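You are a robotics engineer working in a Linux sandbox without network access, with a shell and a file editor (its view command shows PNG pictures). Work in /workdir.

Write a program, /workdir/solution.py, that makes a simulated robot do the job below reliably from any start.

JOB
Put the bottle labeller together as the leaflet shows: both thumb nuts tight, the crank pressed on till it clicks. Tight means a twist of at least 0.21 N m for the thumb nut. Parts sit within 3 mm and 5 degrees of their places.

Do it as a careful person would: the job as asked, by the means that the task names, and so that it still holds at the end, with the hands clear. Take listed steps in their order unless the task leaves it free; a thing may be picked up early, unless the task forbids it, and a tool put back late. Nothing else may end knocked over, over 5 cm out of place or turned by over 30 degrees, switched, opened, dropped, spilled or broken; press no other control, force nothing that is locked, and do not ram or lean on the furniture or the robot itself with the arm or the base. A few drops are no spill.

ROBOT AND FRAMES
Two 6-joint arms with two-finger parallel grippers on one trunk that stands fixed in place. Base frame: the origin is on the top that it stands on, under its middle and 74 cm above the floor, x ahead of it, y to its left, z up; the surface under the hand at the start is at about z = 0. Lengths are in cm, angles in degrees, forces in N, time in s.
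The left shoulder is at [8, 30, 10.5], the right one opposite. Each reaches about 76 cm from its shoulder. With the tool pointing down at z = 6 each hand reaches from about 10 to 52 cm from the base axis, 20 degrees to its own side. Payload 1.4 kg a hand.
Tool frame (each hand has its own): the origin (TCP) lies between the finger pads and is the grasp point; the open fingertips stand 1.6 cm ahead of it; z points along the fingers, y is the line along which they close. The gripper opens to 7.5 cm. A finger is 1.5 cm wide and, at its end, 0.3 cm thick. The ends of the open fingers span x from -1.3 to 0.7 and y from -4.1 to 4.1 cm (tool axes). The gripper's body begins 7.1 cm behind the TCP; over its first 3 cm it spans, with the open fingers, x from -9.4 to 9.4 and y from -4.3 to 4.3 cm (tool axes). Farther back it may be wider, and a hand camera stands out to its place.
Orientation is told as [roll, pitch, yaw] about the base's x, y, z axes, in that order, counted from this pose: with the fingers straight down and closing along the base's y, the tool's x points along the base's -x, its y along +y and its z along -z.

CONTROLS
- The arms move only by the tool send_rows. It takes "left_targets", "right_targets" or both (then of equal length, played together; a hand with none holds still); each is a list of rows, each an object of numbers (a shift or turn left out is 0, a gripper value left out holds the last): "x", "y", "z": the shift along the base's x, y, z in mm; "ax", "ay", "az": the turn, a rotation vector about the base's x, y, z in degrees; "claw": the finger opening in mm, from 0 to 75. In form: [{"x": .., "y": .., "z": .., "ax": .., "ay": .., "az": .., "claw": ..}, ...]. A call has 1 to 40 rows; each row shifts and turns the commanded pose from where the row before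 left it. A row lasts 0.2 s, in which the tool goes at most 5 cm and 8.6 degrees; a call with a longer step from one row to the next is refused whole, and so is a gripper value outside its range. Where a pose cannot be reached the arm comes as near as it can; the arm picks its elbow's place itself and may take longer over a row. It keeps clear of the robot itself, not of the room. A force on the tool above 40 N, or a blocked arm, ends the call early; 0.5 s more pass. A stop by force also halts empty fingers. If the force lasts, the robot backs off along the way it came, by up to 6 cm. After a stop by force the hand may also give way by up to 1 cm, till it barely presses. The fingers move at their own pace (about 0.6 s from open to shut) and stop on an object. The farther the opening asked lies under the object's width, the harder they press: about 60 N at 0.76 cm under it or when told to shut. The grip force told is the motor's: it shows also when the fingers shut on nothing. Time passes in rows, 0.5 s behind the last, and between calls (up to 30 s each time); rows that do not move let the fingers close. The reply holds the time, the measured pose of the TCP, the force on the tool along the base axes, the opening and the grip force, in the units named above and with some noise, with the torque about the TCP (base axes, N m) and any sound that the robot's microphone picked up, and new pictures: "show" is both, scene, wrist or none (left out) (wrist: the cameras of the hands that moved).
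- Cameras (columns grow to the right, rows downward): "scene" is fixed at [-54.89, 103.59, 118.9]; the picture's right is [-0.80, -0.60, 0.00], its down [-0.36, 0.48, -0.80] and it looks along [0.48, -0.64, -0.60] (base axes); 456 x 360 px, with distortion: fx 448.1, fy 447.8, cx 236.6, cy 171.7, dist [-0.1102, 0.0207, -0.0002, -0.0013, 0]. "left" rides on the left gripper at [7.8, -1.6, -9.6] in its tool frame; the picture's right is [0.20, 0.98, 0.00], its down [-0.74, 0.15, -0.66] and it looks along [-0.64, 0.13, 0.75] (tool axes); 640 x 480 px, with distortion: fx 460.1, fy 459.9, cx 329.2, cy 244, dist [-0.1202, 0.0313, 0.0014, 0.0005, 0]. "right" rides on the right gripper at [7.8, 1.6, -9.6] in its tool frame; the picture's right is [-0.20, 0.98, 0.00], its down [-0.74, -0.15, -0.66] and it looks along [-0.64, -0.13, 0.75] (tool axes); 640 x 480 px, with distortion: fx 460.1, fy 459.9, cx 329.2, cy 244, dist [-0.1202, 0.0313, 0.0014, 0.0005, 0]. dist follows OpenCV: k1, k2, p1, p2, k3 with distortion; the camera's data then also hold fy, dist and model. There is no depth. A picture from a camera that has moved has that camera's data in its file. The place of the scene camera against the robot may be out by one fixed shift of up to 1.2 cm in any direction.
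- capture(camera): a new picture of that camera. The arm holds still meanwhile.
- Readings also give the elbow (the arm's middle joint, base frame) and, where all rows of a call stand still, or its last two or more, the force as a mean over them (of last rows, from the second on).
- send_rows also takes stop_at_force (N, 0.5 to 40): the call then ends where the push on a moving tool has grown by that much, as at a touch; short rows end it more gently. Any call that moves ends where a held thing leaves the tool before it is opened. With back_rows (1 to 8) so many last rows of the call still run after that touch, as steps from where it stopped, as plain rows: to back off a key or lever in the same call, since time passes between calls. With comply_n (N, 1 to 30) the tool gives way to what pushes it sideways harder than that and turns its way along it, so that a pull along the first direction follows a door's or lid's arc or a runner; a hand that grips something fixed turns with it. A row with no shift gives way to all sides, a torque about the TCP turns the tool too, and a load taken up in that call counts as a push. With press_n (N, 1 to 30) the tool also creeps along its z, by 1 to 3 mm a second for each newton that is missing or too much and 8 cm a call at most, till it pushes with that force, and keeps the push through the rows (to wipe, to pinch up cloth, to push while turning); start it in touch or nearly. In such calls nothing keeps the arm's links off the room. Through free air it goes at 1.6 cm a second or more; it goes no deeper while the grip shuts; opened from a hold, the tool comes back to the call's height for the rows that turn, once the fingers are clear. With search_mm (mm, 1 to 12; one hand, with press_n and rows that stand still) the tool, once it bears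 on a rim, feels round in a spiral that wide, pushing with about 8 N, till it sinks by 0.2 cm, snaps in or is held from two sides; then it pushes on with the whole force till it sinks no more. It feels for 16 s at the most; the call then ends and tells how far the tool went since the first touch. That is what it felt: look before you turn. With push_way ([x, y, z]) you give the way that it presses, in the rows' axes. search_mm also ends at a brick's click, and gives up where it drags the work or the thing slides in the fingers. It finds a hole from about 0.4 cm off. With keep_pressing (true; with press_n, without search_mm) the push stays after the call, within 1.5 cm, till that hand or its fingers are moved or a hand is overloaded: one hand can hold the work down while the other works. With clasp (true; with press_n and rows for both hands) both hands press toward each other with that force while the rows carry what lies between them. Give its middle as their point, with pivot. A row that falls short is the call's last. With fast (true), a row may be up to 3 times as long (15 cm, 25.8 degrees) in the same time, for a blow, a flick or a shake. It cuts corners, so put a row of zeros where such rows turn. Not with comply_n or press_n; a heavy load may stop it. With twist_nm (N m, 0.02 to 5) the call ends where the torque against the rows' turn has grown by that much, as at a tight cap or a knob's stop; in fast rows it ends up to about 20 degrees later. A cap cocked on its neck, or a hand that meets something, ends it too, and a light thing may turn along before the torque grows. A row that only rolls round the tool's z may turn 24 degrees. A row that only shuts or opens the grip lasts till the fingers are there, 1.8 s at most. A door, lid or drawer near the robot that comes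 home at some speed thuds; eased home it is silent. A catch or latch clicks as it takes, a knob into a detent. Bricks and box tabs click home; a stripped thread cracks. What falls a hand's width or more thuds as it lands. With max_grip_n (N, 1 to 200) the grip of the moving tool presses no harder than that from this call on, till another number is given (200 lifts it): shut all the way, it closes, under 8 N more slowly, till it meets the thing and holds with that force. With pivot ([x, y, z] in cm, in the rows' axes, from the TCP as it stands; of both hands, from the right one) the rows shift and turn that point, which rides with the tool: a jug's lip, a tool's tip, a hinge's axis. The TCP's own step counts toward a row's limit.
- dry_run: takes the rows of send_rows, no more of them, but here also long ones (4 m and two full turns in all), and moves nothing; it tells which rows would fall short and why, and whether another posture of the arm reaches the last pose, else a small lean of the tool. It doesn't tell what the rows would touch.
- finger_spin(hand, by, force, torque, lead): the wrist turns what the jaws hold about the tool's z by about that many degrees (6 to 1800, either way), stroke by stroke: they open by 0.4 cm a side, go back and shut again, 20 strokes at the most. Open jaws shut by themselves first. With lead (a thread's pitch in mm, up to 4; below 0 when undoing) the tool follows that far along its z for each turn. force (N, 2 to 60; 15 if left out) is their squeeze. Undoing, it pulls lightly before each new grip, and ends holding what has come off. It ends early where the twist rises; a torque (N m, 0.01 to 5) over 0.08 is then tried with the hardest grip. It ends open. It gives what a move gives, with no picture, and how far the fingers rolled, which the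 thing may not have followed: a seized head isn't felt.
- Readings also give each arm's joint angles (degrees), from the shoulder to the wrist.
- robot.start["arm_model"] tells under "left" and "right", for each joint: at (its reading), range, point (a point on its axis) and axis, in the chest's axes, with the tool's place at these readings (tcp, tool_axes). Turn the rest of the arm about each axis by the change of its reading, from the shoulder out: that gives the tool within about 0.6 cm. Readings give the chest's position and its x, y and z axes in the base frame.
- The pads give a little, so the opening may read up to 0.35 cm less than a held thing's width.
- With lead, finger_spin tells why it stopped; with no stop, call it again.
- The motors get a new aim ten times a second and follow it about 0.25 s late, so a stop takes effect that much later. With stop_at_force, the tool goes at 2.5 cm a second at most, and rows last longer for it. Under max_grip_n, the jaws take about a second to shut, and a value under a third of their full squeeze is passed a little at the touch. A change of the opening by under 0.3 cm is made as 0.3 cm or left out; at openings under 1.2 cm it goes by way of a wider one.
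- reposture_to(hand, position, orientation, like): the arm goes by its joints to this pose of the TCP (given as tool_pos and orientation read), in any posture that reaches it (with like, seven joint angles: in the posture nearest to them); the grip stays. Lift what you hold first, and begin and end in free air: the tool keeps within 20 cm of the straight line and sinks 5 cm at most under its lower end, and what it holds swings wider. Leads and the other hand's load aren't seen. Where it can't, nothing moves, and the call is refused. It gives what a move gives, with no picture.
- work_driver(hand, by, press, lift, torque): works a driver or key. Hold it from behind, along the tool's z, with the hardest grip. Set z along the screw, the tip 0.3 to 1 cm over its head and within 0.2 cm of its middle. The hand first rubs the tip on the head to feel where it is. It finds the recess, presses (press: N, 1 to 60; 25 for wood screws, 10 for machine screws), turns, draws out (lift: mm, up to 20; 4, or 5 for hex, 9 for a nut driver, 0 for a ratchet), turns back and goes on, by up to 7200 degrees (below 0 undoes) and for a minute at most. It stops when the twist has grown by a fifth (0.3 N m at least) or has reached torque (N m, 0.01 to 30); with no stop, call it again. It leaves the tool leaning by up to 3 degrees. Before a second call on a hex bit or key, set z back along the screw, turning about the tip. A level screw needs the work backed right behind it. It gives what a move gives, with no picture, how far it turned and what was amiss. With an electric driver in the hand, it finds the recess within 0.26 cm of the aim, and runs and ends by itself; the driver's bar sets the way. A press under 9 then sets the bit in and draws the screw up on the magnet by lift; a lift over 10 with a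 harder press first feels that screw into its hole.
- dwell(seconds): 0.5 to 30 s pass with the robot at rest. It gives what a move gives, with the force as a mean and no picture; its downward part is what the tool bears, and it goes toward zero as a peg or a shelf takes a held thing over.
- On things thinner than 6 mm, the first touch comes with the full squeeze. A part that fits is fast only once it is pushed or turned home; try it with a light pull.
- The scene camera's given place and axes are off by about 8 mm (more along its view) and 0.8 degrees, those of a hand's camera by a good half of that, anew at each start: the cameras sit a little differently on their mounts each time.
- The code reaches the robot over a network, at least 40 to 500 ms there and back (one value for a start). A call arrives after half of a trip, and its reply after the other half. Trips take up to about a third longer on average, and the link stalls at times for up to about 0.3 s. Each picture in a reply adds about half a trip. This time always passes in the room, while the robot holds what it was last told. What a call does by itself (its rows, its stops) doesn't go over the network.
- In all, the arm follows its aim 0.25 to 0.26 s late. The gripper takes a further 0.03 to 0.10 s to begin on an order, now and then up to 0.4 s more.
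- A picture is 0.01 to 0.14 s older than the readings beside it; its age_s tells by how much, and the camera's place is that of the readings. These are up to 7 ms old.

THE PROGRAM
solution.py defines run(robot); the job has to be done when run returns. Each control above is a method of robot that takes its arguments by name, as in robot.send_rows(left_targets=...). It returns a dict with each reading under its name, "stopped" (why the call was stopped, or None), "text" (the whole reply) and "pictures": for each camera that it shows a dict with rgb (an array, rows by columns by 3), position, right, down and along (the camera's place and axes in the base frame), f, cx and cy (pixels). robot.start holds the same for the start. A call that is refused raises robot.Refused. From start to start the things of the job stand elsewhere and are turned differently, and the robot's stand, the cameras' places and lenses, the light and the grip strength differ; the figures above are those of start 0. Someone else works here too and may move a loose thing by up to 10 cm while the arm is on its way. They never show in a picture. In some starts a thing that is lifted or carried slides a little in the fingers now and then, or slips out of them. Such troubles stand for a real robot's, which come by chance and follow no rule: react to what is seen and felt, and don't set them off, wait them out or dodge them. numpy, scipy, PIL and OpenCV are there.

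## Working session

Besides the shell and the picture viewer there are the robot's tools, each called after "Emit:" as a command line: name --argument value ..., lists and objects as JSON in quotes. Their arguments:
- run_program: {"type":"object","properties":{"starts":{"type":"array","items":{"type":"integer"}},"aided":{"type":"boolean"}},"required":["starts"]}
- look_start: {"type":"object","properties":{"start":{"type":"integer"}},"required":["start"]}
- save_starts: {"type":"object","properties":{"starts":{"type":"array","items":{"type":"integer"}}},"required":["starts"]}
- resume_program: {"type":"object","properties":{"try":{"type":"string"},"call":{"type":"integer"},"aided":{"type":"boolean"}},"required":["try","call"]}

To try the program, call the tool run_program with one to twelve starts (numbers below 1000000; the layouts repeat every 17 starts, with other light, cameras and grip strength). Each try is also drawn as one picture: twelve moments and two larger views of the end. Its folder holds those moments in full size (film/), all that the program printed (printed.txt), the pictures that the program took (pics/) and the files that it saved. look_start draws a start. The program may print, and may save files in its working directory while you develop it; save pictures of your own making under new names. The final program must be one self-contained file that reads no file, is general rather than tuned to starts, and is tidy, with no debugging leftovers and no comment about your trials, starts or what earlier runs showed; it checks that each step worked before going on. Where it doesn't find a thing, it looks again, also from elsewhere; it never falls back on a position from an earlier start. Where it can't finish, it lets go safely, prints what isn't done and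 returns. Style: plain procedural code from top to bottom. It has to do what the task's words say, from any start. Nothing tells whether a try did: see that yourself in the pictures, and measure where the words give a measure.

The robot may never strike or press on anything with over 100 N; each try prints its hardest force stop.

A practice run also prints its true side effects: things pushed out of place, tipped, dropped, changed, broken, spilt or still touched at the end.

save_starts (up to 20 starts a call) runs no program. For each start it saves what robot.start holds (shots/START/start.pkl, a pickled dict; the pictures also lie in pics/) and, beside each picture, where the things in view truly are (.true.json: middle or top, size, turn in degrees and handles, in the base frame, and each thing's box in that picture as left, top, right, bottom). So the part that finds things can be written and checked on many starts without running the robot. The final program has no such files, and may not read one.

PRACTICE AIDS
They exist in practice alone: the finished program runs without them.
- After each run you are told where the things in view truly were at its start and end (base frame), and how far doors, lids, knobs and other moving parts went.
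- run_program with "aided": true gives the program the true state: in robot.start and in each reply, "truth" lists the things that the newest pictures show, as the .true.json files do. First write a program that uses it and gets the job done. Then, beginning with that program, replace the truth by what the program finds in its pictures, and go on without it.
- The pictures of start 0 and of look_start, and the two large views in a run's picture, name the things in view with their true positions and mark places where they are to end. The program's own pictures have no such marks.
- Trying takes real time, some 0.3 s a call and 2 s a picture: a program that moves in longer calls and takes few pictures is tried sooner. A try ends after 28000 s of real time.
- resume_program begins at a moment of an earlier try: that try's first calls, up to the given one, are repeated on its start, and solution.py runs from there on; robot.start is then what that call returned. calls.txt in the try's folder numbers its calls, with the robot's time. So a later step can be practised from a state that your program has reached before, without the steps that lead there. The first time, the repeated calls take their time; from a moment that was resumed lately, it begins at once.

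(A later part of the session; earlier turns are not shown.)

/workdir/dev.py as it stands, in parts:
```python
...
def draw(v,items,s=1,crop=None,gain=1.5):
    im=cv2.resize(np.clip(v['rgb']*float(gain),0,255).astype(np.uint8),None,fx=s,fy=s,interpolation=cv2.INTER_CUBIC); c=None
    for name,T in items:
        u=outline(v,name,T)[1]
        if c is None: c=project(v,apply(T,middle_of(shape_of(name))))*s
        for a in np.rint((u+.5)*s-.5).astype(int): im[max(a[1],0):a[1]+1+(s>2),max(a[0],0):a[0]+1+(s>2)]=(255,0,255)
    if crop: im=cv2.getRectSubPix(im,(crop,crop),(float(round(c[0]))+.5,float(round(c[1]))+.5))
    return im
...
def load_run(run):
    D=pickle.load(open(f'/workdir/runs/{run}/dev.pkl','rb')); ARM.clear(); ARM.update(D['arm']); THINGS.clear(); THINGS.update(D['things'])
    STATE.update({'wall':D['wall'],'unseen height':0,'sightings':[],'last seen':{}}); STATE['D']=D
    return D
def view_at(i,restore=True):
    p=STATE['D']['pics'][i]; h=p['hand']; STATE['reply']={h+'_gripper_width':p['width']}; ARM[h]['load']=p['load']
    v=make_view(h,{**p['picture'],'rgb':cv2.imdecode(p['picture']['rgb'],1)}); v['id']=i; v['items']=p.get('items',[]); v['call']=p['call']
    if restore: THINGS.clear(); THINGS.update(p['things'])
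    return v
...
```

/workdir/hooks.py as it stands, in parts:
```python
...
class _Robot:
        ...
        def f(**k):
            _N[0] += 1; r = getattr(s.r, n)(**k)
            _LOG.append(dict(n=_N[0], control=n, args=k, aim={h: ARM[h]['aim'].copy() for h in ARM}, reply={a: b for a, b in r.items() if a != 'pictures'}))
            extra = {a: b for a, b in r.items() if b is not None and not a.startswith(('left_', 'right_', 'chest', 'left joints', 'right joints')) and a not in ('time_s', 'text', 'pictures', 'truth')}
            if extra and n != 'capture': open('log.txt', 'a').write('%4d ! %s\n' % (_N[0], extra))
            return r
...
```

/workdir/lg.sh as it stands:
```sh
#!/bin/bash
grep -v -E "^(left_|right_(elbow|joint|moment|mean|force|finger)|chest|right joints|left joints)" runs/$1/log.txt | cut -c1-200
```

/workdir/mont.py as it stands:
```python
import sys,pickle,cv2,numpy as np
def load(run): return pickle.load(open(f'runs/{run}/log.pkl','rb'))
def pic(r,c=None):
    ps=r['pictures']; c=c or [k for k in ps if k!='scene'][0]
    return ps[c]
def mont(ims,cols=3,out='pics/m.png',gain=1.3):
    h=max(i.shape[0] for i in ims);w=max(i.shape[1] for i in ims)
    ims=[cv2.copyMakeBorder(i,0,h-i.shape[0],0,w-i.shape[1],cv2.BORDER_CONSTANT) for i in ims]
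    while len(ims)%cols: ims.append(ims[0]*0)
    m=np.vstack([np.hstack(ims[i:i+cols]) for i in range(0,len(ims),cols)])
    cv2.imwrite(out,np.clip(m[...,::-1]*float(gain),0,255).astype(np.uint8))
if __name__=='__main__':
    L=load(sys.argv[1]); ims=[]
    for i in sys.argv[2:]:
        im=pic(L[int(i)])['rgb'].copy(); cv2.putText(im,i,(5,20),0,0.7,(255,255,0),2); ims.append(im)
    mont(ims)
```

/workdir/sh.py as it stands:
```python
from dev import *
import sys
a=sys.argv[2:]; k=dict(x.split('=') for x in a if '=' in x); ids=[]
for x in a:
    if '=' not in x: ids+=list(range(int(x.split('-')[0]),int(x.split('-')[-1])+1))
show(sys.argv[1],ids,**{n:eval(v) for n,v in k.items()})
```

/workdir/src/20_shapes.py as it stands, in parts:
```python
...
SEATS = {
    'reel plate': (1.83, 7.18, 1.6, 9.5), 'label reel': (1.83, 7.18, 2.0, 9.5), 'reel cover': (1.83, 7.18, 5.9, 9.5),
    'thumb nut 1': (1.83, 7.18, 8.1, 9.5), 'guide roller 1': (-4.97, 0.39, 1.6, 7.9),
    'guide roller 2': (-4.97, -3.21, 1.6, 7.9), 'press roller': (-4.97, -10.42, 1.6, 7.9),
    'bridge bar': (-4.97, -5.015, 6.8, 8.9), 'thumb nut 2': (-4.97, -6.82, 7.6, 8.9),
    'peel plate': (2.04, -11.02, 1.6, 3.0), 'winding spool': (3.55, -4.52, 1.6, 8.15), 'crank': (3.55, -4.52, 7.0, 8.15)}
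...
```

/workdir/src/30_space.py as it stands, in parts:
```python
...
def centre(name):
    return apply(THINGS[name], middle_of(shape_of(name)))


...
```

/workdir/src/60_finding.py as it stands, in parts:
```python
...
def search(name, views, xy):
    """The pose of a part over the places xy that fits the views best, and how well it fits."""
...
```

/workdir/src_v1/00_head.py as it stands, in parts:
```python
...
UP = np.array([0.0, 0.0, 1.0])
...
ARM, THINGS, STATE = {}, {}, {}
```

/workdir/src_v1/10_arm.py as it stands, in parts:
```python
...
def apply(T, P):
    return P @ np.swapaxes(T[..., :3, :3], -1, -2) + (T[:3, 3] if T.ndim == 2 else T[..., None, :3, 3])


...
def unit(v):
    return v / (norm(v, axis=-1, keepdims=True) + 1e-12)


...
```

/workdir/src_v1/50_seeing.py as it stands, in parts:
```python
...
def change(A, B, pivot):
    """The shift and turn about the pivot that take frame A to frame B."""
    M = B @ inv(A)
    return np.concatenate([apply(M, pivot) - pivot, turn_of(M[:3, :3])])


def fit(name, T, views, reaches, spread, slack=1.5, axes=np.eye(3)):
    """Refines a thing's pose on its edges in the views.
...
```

View /workdir/pics/m.png

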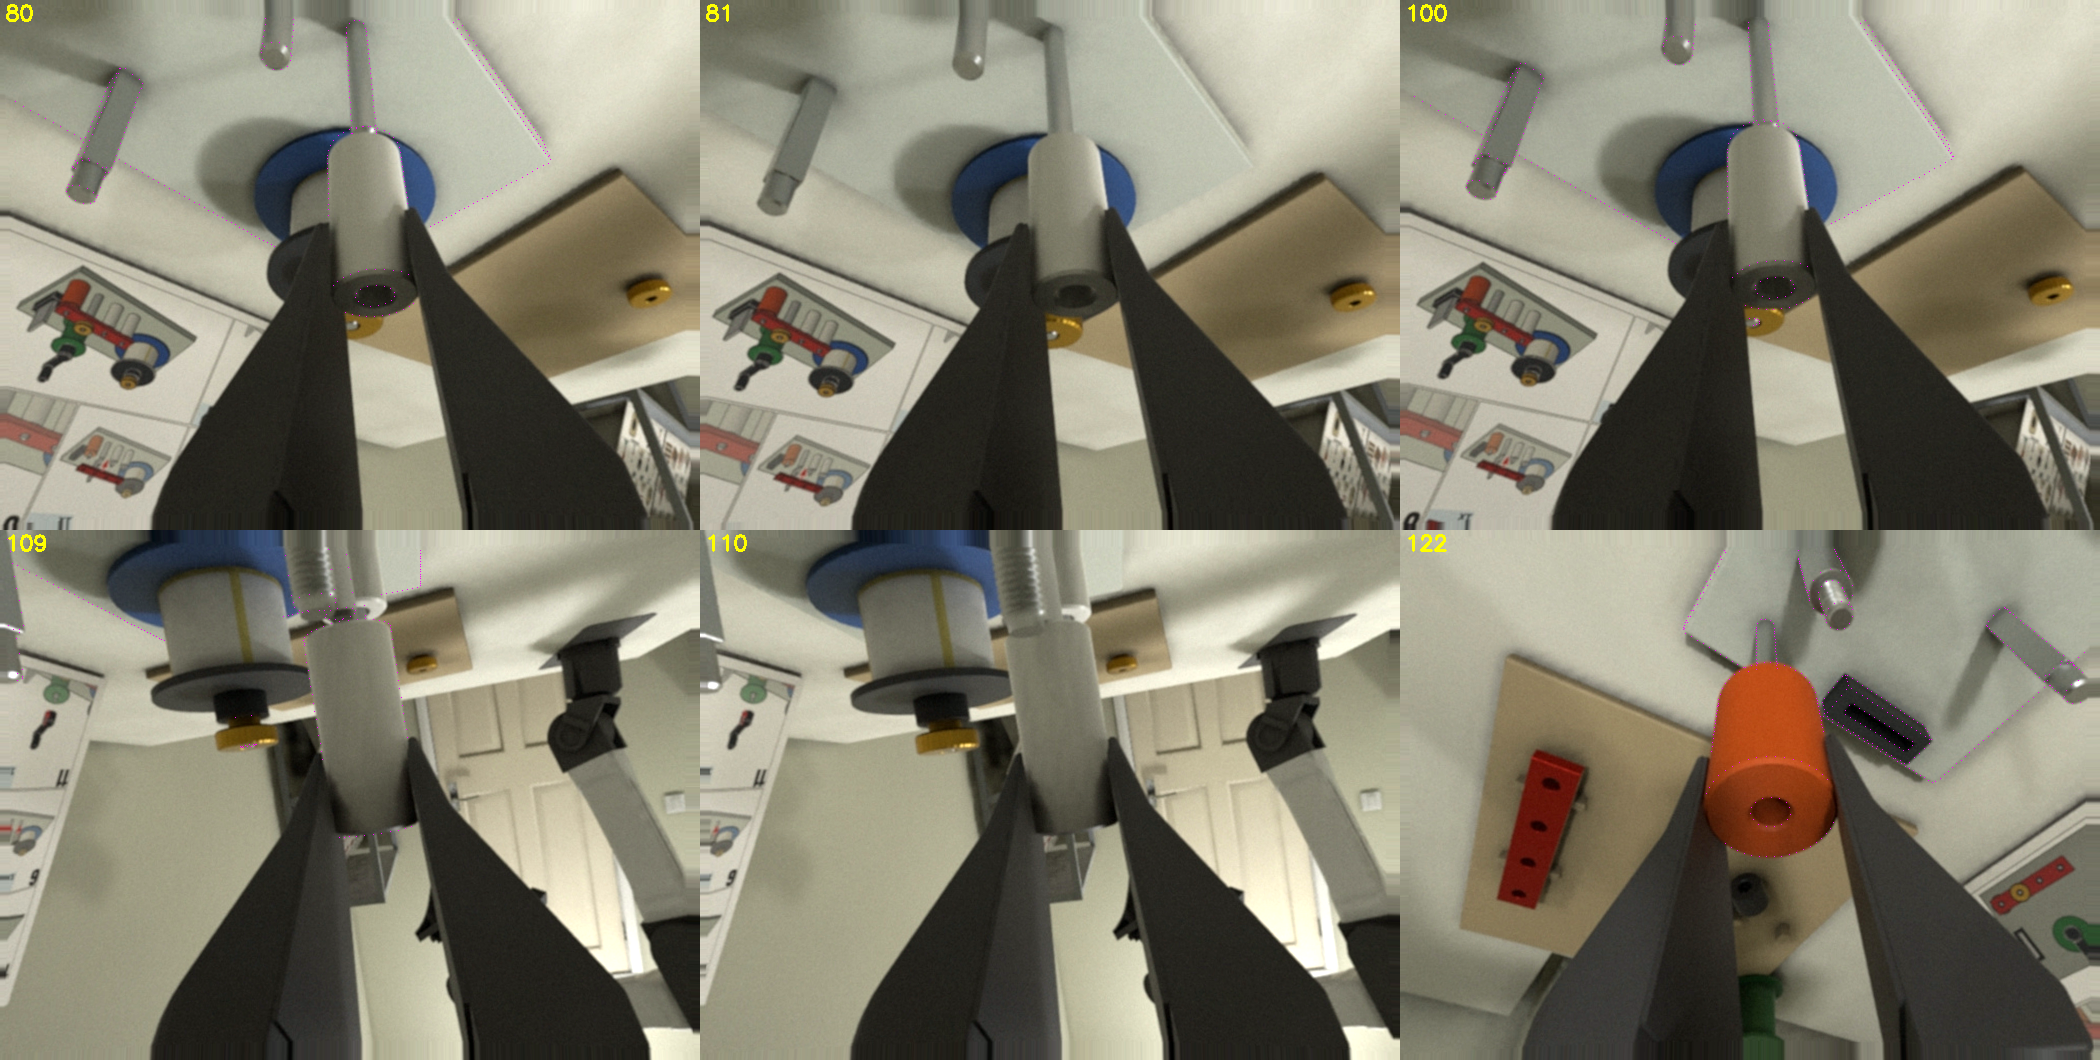

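```bash
cd /workdir && cat > t25.py <<'EOF'
from dev import *
import re,sys
for run in sys.argv[1:]:
    D=load_run(run); L=open(f'runs/{run}/log.txt').read().split('\n')
    cur=None; out=[]
    for l in L:
        w=l.split()
        if len(w)<3: continue
        if w[2]=='load': name=' '.join(w[3:w.index([x for x in w if x.startswith('share')][0])])
        if w[2]=='deck' : cur=dict(name=name,pic=int(w[-1][3:]),low=[]); out.append(cur)
        if w[2] in('locate','trouble'): cur=None
        if w[2]=='lower' and cur is not None:
            h=float(re.search(r'height=(\S+)',l)[1]); m=np.array(re.search(r'miss=\[(.*?)\]',l)[1].split(),float); f=np.array(re.search(r'force=\[(.*?)\]',l)[1].split(),float)
            cur['low'].append((h,m,f))
    for c in out:
        if not c['low']: continue
        n=c['name']; v=view_at(c['pic']); entry=SEATS[n][3]-SEATS[n][2]
        Td=[T for k,T in v['items'] if k=='deck'][0]
        top=np.array([*SEATS[n][:2],SEATS[n][3]])
        p0=apply(THINGS['deck'],top); p1=apply(Td,top)
        d=unit(p1-v['T'][:3,3]); dh=unit(d*(1,1,0)); sd=np.cross(UP,dh)
        ins=[m[:2] for h,m,f in c['low'] if entry-2.0<h<entry-0.4]
        e=-np.mean(ins,0) if ins else np.full(2,np.nan)
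        blk=[h-entry for h,m,f in c['low'] if f[2]>3.5 and h>entry-0.5]
        print(run[-7:],'%-15s'%n,'pic',c['pic'],'elev %3.0f'%np.degrees(np.arcsin(-d[2])),'dist %4.1f'%norm(p1-v['T'][:3,3]),'deckfix depth %5.1f side %5.1f'%(10*(p1-p0)@d,10*(p1-p0)@sd),'| err along %5.1f side %5.1f'%(e@dh[:2],e@sd[:2]),'| blocked',np.round(10*np.array(blk[:1]),1),'end %.1f'%(10*c['low'][-1][0]))
EOF
python t25.py 011_start1 011_start14 010_start14 2>&1 | cut -c1-170
```

```text
_start1 reel plate      pic 32 elev  38 dist 14.4 deckfix depth  -0.5 side   2.0 | err along   1.2 side  -0.2 | blocked [] end -0.4
_start1 label reel      pic 41 elev  38 dist 15.0 deckfix depth  -0.8 side  -0.3 | err along   0.5 side  -1.1 | blocked [] end -0.3
_start1 reel cover      pic 50 elev  41 dist 14.9 deckfix depth  -0.6 side  -2.2 | err along   0.7 side   0.2 | blocked [] end 0.5
_start1 thumb nut 1     pic 59 elev  57 dist 13.3 deckfix depth  -0.3 side  -1.9 | err along   0.2 side   0.4 | blocked [] end 5.9
_start1 guide roller 1  pic 80 elev  50 dist 15.1 deckfix depth   3.6 side  -0.2 | err along   nan side   nan | blocked [2.7] end 65.7
_start1 guide roller 1  pic 83 elev  50 dist 15.1 deckfix depth   3.4 side  -1.3 | err along   nan side   nan | blocked [3.] end 66.0
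_start1 guide roller 1  pic 86 elev  50 dist 15.0 deckfix depth   3.7 side  -0.2 | err along   nan side   nan | blocked [2.6] end 65.6
_start1 guide roller 1  pic 94 elev  51 dist 15.1 deckfix depth   2.9 side  -0.1 | err along   nan side   nan | blocked [3.1] end 66.0
_start1 guide roller 1  pic 97 elev  51 dist 15.1 deckfix depth   2.9 side   0.7 | err along   nan side   nan | blocked [3.] end 66.0
_start1 guide roller 1  pic 100 elev  50 dist 15.0 deckfix depth   2.7 side  -0.1 | err along  -2.3 side   0.9 | blocked [] end 1.5
_start1 guide roller 2  pic 109 elev  19 dist 12.5 deckfix depth   1.8 side  -0.2 | err along   nan side   nan | blocked [1.6] end 64.6
_start1 guide roller 2  pic 112 elev  20 dist 12.7 deckfix depth   1.9 side  -0.2 | err along  -2.2 side   0.1 | blocked [0.7] end 1.0
_start1 press roller    pic 122 elev  62 dist 16.0 deckfix depth   0.1 side  -0.6 | err along   1.0 side   0.1 | blocked [] end -1.4
_start1 bridge bar      pic 131 elev  55 dist 12.9 deckfix depth   1.4 side  -0.6 | err along   0.0 side   0.2 | blocked [] end -0.8
_start1 thumb nut 2     pic 145 elev  57 dist 13.7 deckfix depth  -0.2 side  -1.4 | err along   0.8 side   0.1 | blocked [] end 4.8
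_start1 peel plate      pic 188 elev  46 dist 15.1 deckfix depth   0.8 side   0.9 | err along   nan side   nan | blocked [0.1] end 14.1
_start1 peel plate      pic 191 elev  45 dist 15.1 deckfix depth   1.0 side   0.2 | err along   nan side   nan | blocked [0.2] end 14.2
_start1 peel plate      pic 194 elev  45 dist 15.1 deckfix depth   0.6 side   0.8 | err along  -1.3 side   0.1 | blocked [0.1] end 1.8
_start1 winding spool   pic 204 elev  42 dist 14.9 deckfix depth   0.7 side  -0.9 | err along   1.1 side   0.8 | blocked [] end -0.5
start14 reel plate      pic 32 elev  25 dist 15.3 deckfix depth   2.4 side  -0.2 | err along  -1.1 side  -0.2 | blocked [] end -0.1
start14 label reel      pic 66 elev  36 dist 16.1 deckfix depth  -3.3 side   2.7 | err along   1.9 side  -0.9 | blocked [] end -0.7
start14 reel cover      pic 75 elev  40 dist 14.6 deckfix depth  -1.1 side   0.2 | err along  -0.0 side   0.5 | blocked [] end 0.7
start14 thumb nut 1     pic 89 elev  56 dist 14.4 deckfix depth   1.2 side   1.1 | err along  -1.7 side   0.2 | blocked [0.3] end 7.4
start14 guide roller 1  pic 122 elev  84 dist 17.7 deckfix depth   0.3 side   0.2 | err along   2.5 side  -2.9 | blocked [] end -8.6
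start14 guide roller 1  pic 130 elev  73 dist 17.2 deckfix depth   1.0 side  -0.3 | err along  -0.2 side  -3.4 | blocked [] end -7.5
start14 guide roller 1  pic 148 elev  51 dist 16.4 deckfix depth   1.1 side   0.8 | err along  -2.3 side  -0.0 | blocked [] end 2.8
start14 guide roller 1  pic 151 elev  52 dist 16.4 deckfix depth   1.2 side  -0.3 | err along   nan side   nan | blocked [3.7] end 66.6
start14 guide roller 1  pic 154 elev  51 dist 16.3 deckfix depth   1.3 side   0.6 | err along   nan side   nan | blocked [3.6] end 66.6
start14 guide roller 1  pic 162 elev  50 dist 16.4 deckfix depth   1.0 side  -0.5 | err along  -1.1 side   0.3 | blocked [] end 1.4
start14 guide roller 2  pic 171 elev  72 dist 17.4 deckfix depth   0.9 side   1.2 | err along   0.5 side   0.4 | blocked [] end 1.6
start14 press roller    pic 180 elev  51 dist 16.5 deckfix depth   2.3 side   0.6 | err along   0.4 side  -0.5 | blocked [] end -0.0
start14 bridge bar      pic 189 elev  56 dist 14.0 deckfix depth   0.7 side   0.1 | err along   0.3 side  -0.1 | blocked [] end -1.2
start14 thumb nut 2     pic 203 elev  57 dist 14.7 deckfix depth  -0.6 side  -0.6 | err along   0.4 side   0.5 | blocked [] end 4.7
start14 peel plate      pic 246 elev  56 dist 17.7 deckfix depth   0.3 side   1.0 | err along   nan side   nan | blocked [3.5] end 17.3
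start14 peel plate      pic 249 elev  57 dist 17.7 deckfix depth  -0.3 side   0.8 | err along   nan side   nan | blocked [-2.3] end 11.7
start14 peel plate      pic 252 elev  56 dist 18.2 deckfix depth  -0.5 side   1.2 | err along   nan side   nan | blocked [-3.] end 11.0
start14 reel plate      pic 32 elev  24 dist 15.1 deckfix depth   1.4 side  -0.8 | err along  -0.4 side  -0.0 | blocked [] end 26.4
start14 reel plate      pic 42 elev  57 dist 14.8 deckfix depth   1.1 side   0.8 | err along   1.0 side   0.2 | blocked [] end 33.9
start14 reel plate      pic 50 elev  57 dist 14.9 deckfix depth   1.5 side   0.7 | err along  -0.4 side   0.4 | blocked [] end -0.2
start14 label reel      pic 57 elev  36 dist 16.3 deckfix depth   0.3 side   0.1 | err along  -0.7 side  -0.5 | blocked [] end -0.7
start14 reel cover      pic 64 elev  39 dist 14.7 deckfix depth   0.7 side  -2.0 | err along   0.1 side  -0.1 | blocked [] end 1.1
start14 thumb nut 1     pic 76 elev  56 dist 14.3 deckfix depth   0.8 side   0.4 | err along  -1.3 side   0.6 | blocked [-4.] end 10.0
start14 thumb nut 1     pic 84 elev  56 dist 14.4 deckfix depth   1.0 side   0.2 | err along  -0.8 side   0.1 | blocked [] end 6.9
```

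```bash
cd /workdir && python sh.py 011_start1 208-213 s=2 crop=420 cols=3 allthings=True && cp pics/m.png pics/m1.png; cat layouts.py; python layouts.py | cut -c1-250 | head -20
```

```text
import json,glob
for s in range(17):
    T={}
    for f in glob.glob(f'shots/{s}/pics/*.true.json'):
        for t in json.load(open(f))['things']: T[(t['name'],tuple(t['centre']))]=t
    print(s,'|',' ; '.join(f"{t['name'].replace('thumb ','').replace('reel p','p').replace('reel c','c').replace(' roller','').replace('winding ','').replace('label ','')} {t['centre'][0]:.0f},{t['centre'][1]:.0f},{t['centre'][2]}"+(f" T{t['tilt']} y{t['yaw']:.0f}" if t['tilt']>2 else '') for k,t in sorted(T.items()) if t['name'] not in('leaflet','parts board','labeller deck','peel plate','bridge bar')))
0 | crank 46,-58,1.5 T94 y-98 ; guide 34,-34,3.3 ; guide 48,-41,2.5 ; reel 25,25,3.1 ; press 24,-55,3.3 ; cover 45,12,1.9 ; plate 48,26,1.8 T8 y-165 ; nut 39,28,1.2 T48 y111 ; spool 35,-43,3.5
1 | crank 39,-44,1.8 T90 y-130 ; guide 18,-54,1.1 T90 y-80 ; guide 36,-32,3.3 ; reel 25,24,3.1 ; press 27,-54,3.3 ; cover 42,11,1.9 ; plate 40,24,1.9 ; nut 28,8,1.5 ; spool 48,-54,3.5
2 | crank 33,-53,1.8 T90 y-145 ; guide 26,-55,3.3 ; guide 32,-34,3.3 ; press 50,-45,1.5 T90 y88 ; plate 47,26,1.9 T9 y-145 ; nut 26,10,1.5 ; nut 36,25,1.5 ; spool 33,-45,3.5
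3 | crank 32,-40,1.8 T90 y-179 ; guide 34,-29,2.5 T44 y111 ; guide 46,-55,3.3 ; reel 25,18,3.1 ; press 38,-55,3.3 ; cover 43,6,1.9 ; plate 42,28,1.9 T9 y-16 ; nut 23,4,1.5 ; nut 28,3,1.5 ; spool 49,-38,3.2 T12 y39
4 | crank 45,-34,1.8 T90 y59 ; guide 41,-29,2.0 T64 y-123 ; reel 28,26,3.1 ; press 42,-41,3.3 ; cover 34,7,1.9 ; plate 47,27,1.8 T8 y167 ; nut 21,8,1.5 ; nut 28,16,1.5 ; spool 26,-56,3.5
5 | crank 43,-52,1.8 T86 y-9 ; green roll-on bottle 54,15,-23.2 ; orange ball cup 45,24,-26.2 ; press 31,-52,3.3 ; purple ball cup 45,15,-26.2 ; purple roll-on bottle 54,24,-23.2 ; cover 20,5,1.5 T16 y-10 ; plate 42,23,1.8 T8 y-45 ; nut 26,23,0.8 T11
6 | crank 36,-52,1.8 T90 y65 ; guide 27,-42,3.3 ; guide 48,-40,2.5 ; reel 21,26,3.1 ; press 33,-38,3.3 ; cover 39,8,1.9 ; plate 42,20,1.9 ; nut 21,5,1.5 ; nut 30,6,1.5 ; spool 41,-37,3.5
7 | crank 36,-44,1.8 T90 y60 ; guide 26,-54,3.3 ; guide 31,-29,2.0 T64 y-143 ; reel 22,8,3.1 ; press 36,-60,1.6 T91 y0 ; cover 22,24,1.9 ; plate 39,28,1.9 ; nut 29,11,1.5 ; nut 33,6,1.5 ; spool 42,-38,3.5
8 | crank 43,-41,1.8 T90 y133 ; guide 25,-54,3.3 ; guide 36,-29,2.4 T49 y9 ; reel 26,26,3.1 ; press 17,-50,1.5 T90 y-84 ; cover 42,12,1.9 ; plate 37,26,1.9 ; nut 27,17,1.5 ; nut 29,12,1.5 ; spool 49,-50,3.3 T14 y180
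9 | crank 40,-31,1.4 T90 y-6 ; guide 29,-38,3.3 ; guide 51,-41,1.1 T90 y-89 ; reel 22,20,3.1 ; press 37,-51,3.3 ; cover 41,9,1.9 ; plate 40,26,1.8 T8 y-129 ; nut 28,13,1.5 ; nut 31,8,1.5 ; spool 40,-38,3.5
10 | crank 38,-50,1.8 T90 y-48 ; guide 17,-42,1.1 T90 y-89 ; guide 28,-29,2.1 T61 y-7 ; reel 23,13,3.1 ; press 31,-51,3.3 ; cover 46,6,1.9 ; plate 39,23,1.9 ; nut 26,1,1.2 T48 y44 ; nut 34,0,1.1 T46 y-70 ; spool 49,-36,3.2 T13 y40
11 | crank 45,-49,1.5 T90 y9 ; guide 31,-52,3.3 ; guide 48,-55,1.1 T90 y96 ; press 29,-58,3.3 ; cover 41,-1,1.9 ; plate 22,11,1.9 ; nut 29,-1,1.5 ; spool 42,-38,3.5
12 | crank 41,-42,1.8 T90 y-139 ; guide 33,-38,3.3 ; guide 36,-58,2.5 ; reel 22,23,2.8 T13 y94 ; press 30,-52,3.3 ; cover 44,12,1.9 ; plate 42,25,1.9 ; nut 21,7,0.7 ; nut 32,6,1.5 ; spool 41,-33,3.5
13 | crank 35,-55,1.8 T90 y-49 ; guide 22,-34,1.1 T90 y-177 ; guide 44,-55,3.3 ; reel 34,22,2.9 T14 y8 ; press 23,-60,3.3 ; cover 37,-1,1.9 ; plate 46,22,1.8 T9 y174 ; nut 24,8,1.5 ; nut 47,9,1.5 ; spool 39,-38,3.5
14 | crank 34,-45,1.8 T90 y170 ; guide 27,-56,3.3 ; guide 34,-55,3.3 ; reel 25,25,3.1 ; press 46,-50,3.3 ; cover 36,8,1.9 ; plate 43,20,1.9 ; nut 28,11,1.5 ; nut 48,10,0.7 ; spool 44,-41,3.5
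15 | crank 26,-55,1.5 T89 y-94 ; guide 37,-34,3.3 ; guide 37,-44,3.3 ; reel 24,3,3.1 ; press 43,-60,1.5 T90 y-16 ; cover 36,5,1.9 ; plate 40,26,1.8 T8 y135 ; nut 20,14,1.5 ; nut 21,26,0.8 T11 y-119 ; spool 44,-36,3.5
16 | crank 38,-42,1.8 T90 y-171 ; guide 30,-44,3.3 ; guide 37,-36,3.3 ; reel 26,27,3.1 ; press 36,-54,3.3 ; plate 42,24,1.9 ; nut 21,4,1.1 T42 y-159 ; nut 27,2,1.2 T49 y170 ; spool 25,-56,3.5
```

```bash
cd /workdir && cat > t26.py <<'EOF'
from dev import *
load_run('011_start1'); ims=[]
for i in range(208,214):
    v=view_at(i); ims.append(draw(v,[('crank',THINGS['crank']),('holders',THINGS['holders'])],3,480,1.8))
mont(ims,3,gain=1)
EOF
python t26.py
```

```text
(no output)
```

View /workdir/pics/m.png

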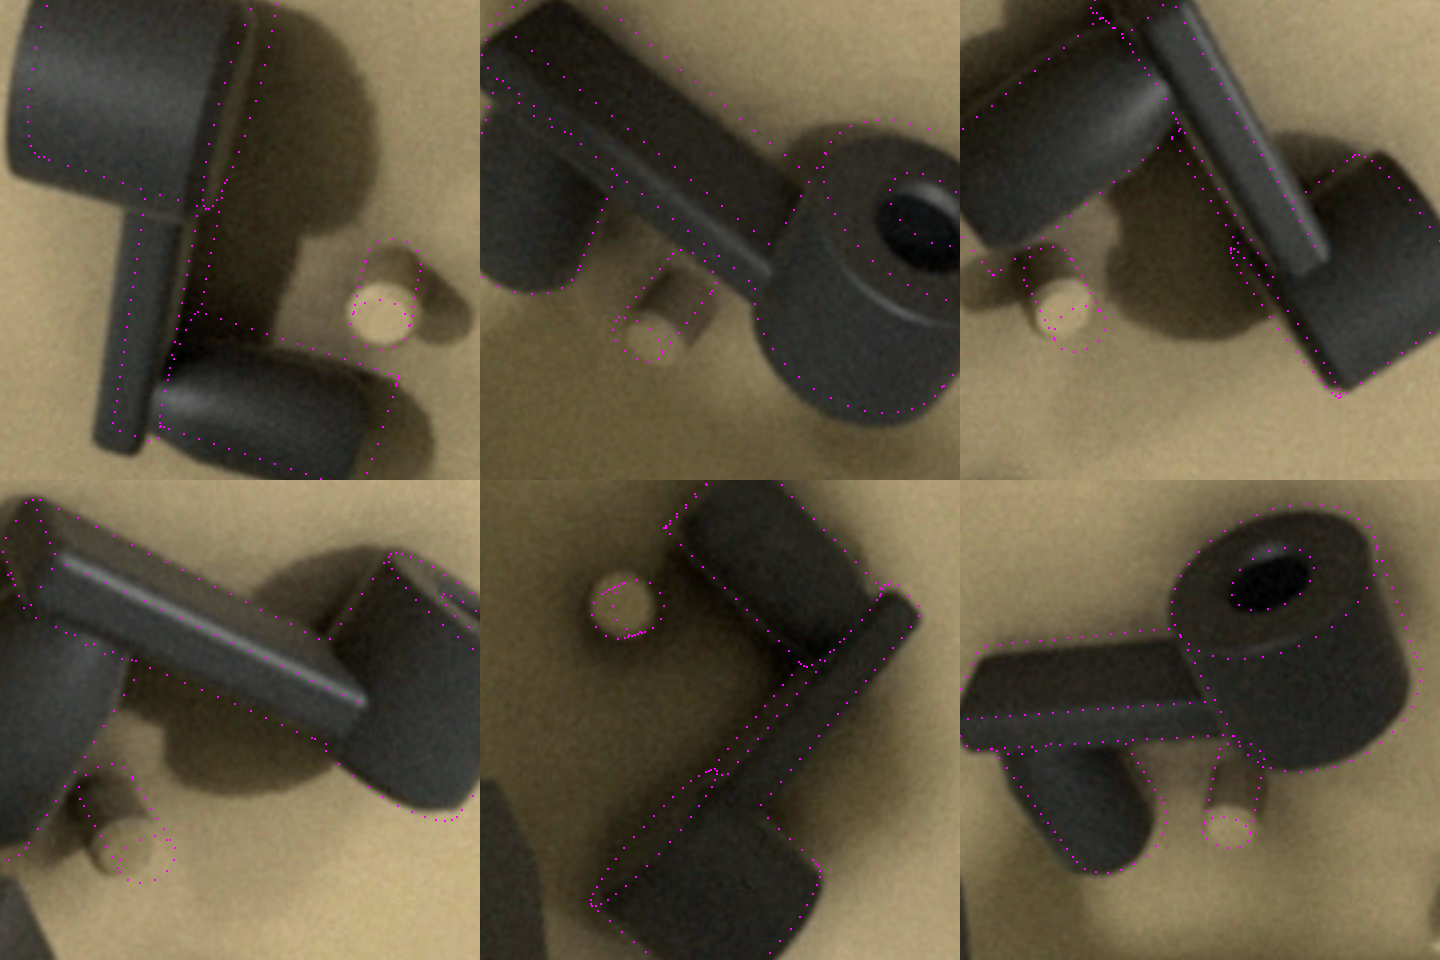

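```bash
cd /workdir && cat > t26.py <<'EOF'
from dev import *
load_run('011_start1'); ims=[]
for i in (208,209,210,211,213,215,217,219):
    v=view_at(i); T,s,c,_=fit('crank',THINGS['crank'],[v],(12,8,5,3,2,2),[.3,.3,.3,.05,.05,.05],0.01)
    print(i,round(s,2),c,change(THINGS['crank'],T,centre('crank'))*[10,10,10,57,57,57])
    ims.append(draw(v,[('crank',T)],2,480,2.2))
mont(ims,4,gain=1)
EOF
python t26.py; grep -h -A12 '"crank"' shots/1/pics/*right.true.json | tr -d ' \n' | cut -c1-600; echo; cat runs/011_start1/printed.txt | tail -20 | cut -c1-400
```

```text
208 0.55 172 [-3.09 -1.4   0.06  1.88  2.32 -1.58]
209 0.69 183 [ 1.56 -0.78  0.78 -0.33  1.93 -0.17]
210 0.61 181 [-1.14  0.85  0.12  1.66 -0.09 -0.12]
211 0.65 197 [-0.78  0.07  0.27 -2.42 -1.48 -0.05]
213 0.65 182 [-0.08 -2.98 -1.62 -1.87 -1.13 -1.59]
215 0.59 185 [-0.7   1.87 -1.09 -0.3  -0.4   0.61]
217 0.61 187 [ 1.52  0.29 -1.18 -0.65  0.19  0.09]
219 0.53 184 [-0.09  0.2  -1.22 -0.14  0.88 -0.59]
{"time_s":0.0,"things":[{"name":"reelplate","centre":[39.8,24.0,1.9],"size":[10.0,10.0,2.2],"yaw":-81.0,"tilt":0,"foot_top_z":[0.8,3.0]},{"name":"labelreel","centre":[25.0,23.7,3.1],"size":[5.8,5.8,4.5],"yaw":-122.0,"tilt":0,"foot_top_z":[0.8,5.3]},{"name":"reelcover","centre":[42.5,11.1,1.9],"size":[8.0,8.0,2.2],"yaw":-81.0,"tilt":0,"foot_top_z":[0.8,3.0]},{"name":"guideroller","centre":[18.3,-53.5,1.1],"size":[2.2,2.2,5.0],"yaw":-80.0,"tilt":90,"foot_top_z":[-0.4,2.6],"box":[468,-13,541,56]},{"name":"guideroller","centre":[36.4,-32.2,3.3],"size":[2.2,2.2,5.0],"yaw":90.0,"tilt":0,"foot_top_z"

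the guide roller 1 did not go onto its place
the right hand was stopped on its way
the right hand was stopped while it turned a nut
no grasp was found for the crank
no grasp was found for the crank
no grasp was found for the crank
no grasp was found for the crank
no grasp was found for the crank
Not in place: crank
real 1373 s, 1419 calls, 223 pics
```

View /workdir/pics/m.png

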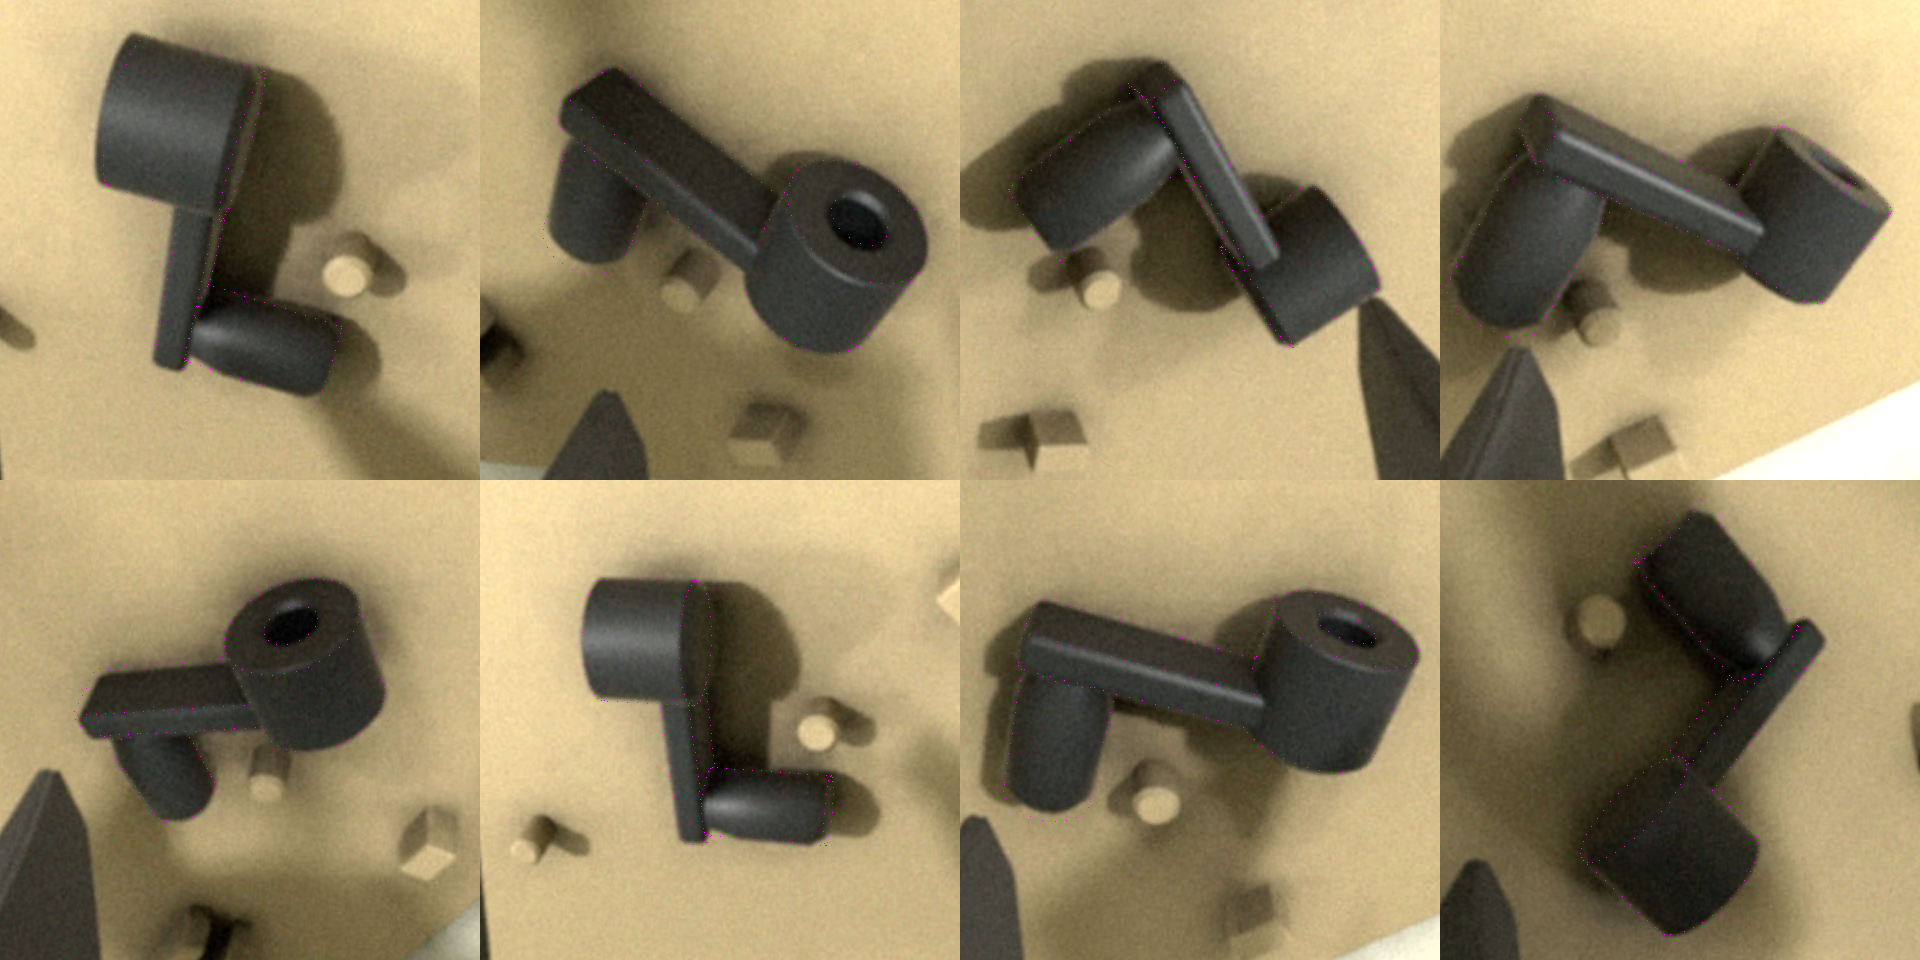

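```bash
cd /workdir && ./lg.sh 011_start14 | grep -v -E " (lower|over|follow|turn|wiggle|deck) " | cut -c1-150 | sed -n 13,60p; python t23.py 2>&1 | head -3; sed -n 1,30p t23.py
```

```text
  57    133 mount reel plate real=83.84
  63    176 locate reel plate score=0.66 moved=[1.6 -0.2 0.7 0.6 0.1 -0.0] pic27
  63    176 check reel plate beside=29.10 over=-0.78 lean=0.86
  63    176 plan reel plate hand=left final=True costs=[0.27 0.29 1.95] tilts=[35.26 36.00] at=[44.65 20.00 1.92]
  68    184 approach reel plate score=0.50 moved=[2.2 1.3 1.4 -0.4 -0.1 -0.0] pic30
  75    192 closed reel plate width=3.57 off=[-0.31 0.00 -0.25] force=37.30
  80    200 load reel plate share=0.73 count=277 all=[0.73 0.33 0.57 0.22 0.25 0.39 0.32 0.26] moved=[-0.5 0.2 1.4 -0.2 -0.2 0.2] pic31
  83    202 load reel plate share=0.75 count=277 all=[0.75 0.32 0.36 0.23 0.21 0.36 0.37 0.27] moved=[-0.3 -0.1 0.5 -0.0 -0.2 0.0] pic32
 114    247 locate reel plate score=0.53 moved=[-3.2 1.9 -1.6 1.9 0.9 0.0] pic33
 114    247 check reel plate beside=0.22 over=-0.04 lean=0.00
 114    247 mount label reel real=125.55
 120    265 locate label reel score=0.54 moved=[1.3 0.1 -1.2 -0.2 -0.1 0.0] pic36
 120    265 check label reel beside=35.40 over=-1.03 lean=0.00
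 120    265 plan label reel hand=left final=True costs=[0.25 0.27 0.63] tilts=[30.00 30.00] at=[25.89 25.45 3.23]
 124    274 approach label reel score=0.09 moved=[0.1 -0.1 -0.1 0.0 0.1 0.0] pic39
 124    274 trouble  text=the label reel is no longer where it was | None
 128    279 mount label reel real=137.34
 135    290 locate label reel score=0.16 moved=[0.5 0.1 -0.3 0.4 0.5 -0.0] pic40
 150    319 search label reel score=0.77 at=[27.63 21.66 0.97]
 157    339 locate label reel score=0.57 moved=[0.4 -0.7 -0.2 -0.6 0.3 0.0] pic50
 157    339 check label reel beside=31.40 over=-1.03 lean=0.00
 157    339 plan label reel hand=left final=True costs=[0.22 0.28 0.63] tilts=[30.00 30.00] at=[27.67 21.56 3.21]
 162    352 approach label reel score=0.69 moved=[1.4 -0.5 1.1 -0.0 -0.0 0.0] pic53
 169    360 closed label reel width=5.69 off=[-0.02 0.00 -0.17] force=16.30
 171 ! {'stopped': 'stopped in row 7 (left hand): the held thing left the tool; the commanded pose is now the measured one', 'stopped in row 7 (left h
 171    364 trouble  text=the left hand was stopped on its way | stopped in row 7 (left hand): the held thing left the tool; the commanded pose is now
 175    369 mount label reel real=169.80
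 191    398 search label reel score=0.72 at=[30.79 19.02 0.94]
 197    415 locate label reel score=0.63 moved=[0.2 -1.1 -0.3 -0.6 0.7 0.0] pic61
 197    415 check label reel beside=28.01 over=-1.07 lean=0.00
 197    415 plan label reel hand=left final=True costs=[0.18 0.28 0.63] tilts=[30.00 30.00] at=[30.80 18.89 3.16]
 201    420 approach label reel score=0.69 moved=[2.3 0.3 1.0 -0.1 -0.2 -0.0] pic64
 208    428 closed label reel width=5.69 off=[0.06 0.00 -0.10] force=16.30
 213    436 load label reel share=0.68 count=272 all=[0.68 0.37 0.32 0.22 0.30 0.35 0.38 0.32] moved=[-0.8 0.2 1.8 -0.2 -0.2 0.1] pic65
 216    438 load label reel share=0.71 count=272 all=[0.71 0.43 0.31 0.23 0.27 0.39 0.43 0.31] moved=[-0.4 0.1 0.4 -0.1 -0.1 0.0] pic66
 247    476 locate label reel score=0.69 moved=[-0.7 -1.1 -1.0 0.7 0.5 0.0] pic67
 247    476 check label reel beside=0.04 over=-0.00 lean=0.00
 247    476 mount reel cover real=215.43
 253    490 locate reel cover score=0.73 moved=[1.5 -0.8 -0.4 0.3 0.1 -0.0] pic70
 253    490 check reel cover beside=15.96 over=-5.11 lean=0.00
 253    490 plan reel cover hand=right final=True costs=[0.36 0.38 1.70] tilts=[24.00 24.00] at=[37.43 7.80 1.90]
 259    507 approach reel cover score=0.63 moved=[-1.5 2.3 1.4 0.8 -0.7 0.0] pic73
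 266    514 closed reel cover width=2.48 off=[-0.03 0.00 -0.17] force=35.10
 271    521 load reel cover share=0.72 count=230 all=[0.72 0.35 0.38 0.21 0.29 0.40 0.43 0.27] moved=[0.1 -0.1 -0.6 -0.2 -0.8 0.1] pic74
 274    523 load reel cover share=0.71 count=230 all=[0.71 0.32 0.38 0.21 0.29 0.41 0.42 0.27] moved=[0.0 0.0 -0.0 -0.0 0.0 0.0] pic75
 297    558 locate reel cover score=0.55 moved=[-0.2 -1.8 0.1 -0.5 -0.6 -0.0] pic76
 297    558 check reel cover beside=0.09 over=0.10 lean=0.00
 297    558 mount thumb nut 1 real=250.83
Traceback (most recent call last):
  File "/workdir/t23.py", line 3, in <module>
    D=load_run(sys.argv[1]); L=D['log']
from dev import *
import sys
D=load_run(sys.argv[1]); L=D['log']
a,b=int(sys.argv[2]),int(sys.argv[3]); h=sys.argv[4]
for i,e in enumerate(L):
    if a<=e['n']<=b and e['control']!='capture':
        STATE['reply']=e['reply']; q=joints(h); aim=L[i+1]['aim'][h]
        T,P,A=forward(h,q); F=np.array(e['reply'][h+'_force']); M=np.array(e['reply'][h+'_moment'])
        tau=np.array([A[j]@(np.cross((T[:3,3]-P[j])/100,F)+M) for j in range(6)])
        print(e['n'],len(e['args'].get(h+'_targets',[])),'z%.2f'%T[2,3],'lag',np.degrees(aim-q),'tau',tau,'F',F,'M',M, 'dz %.2f'%(T[2,3]-forward(h,aim)[0][2,3]))
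```

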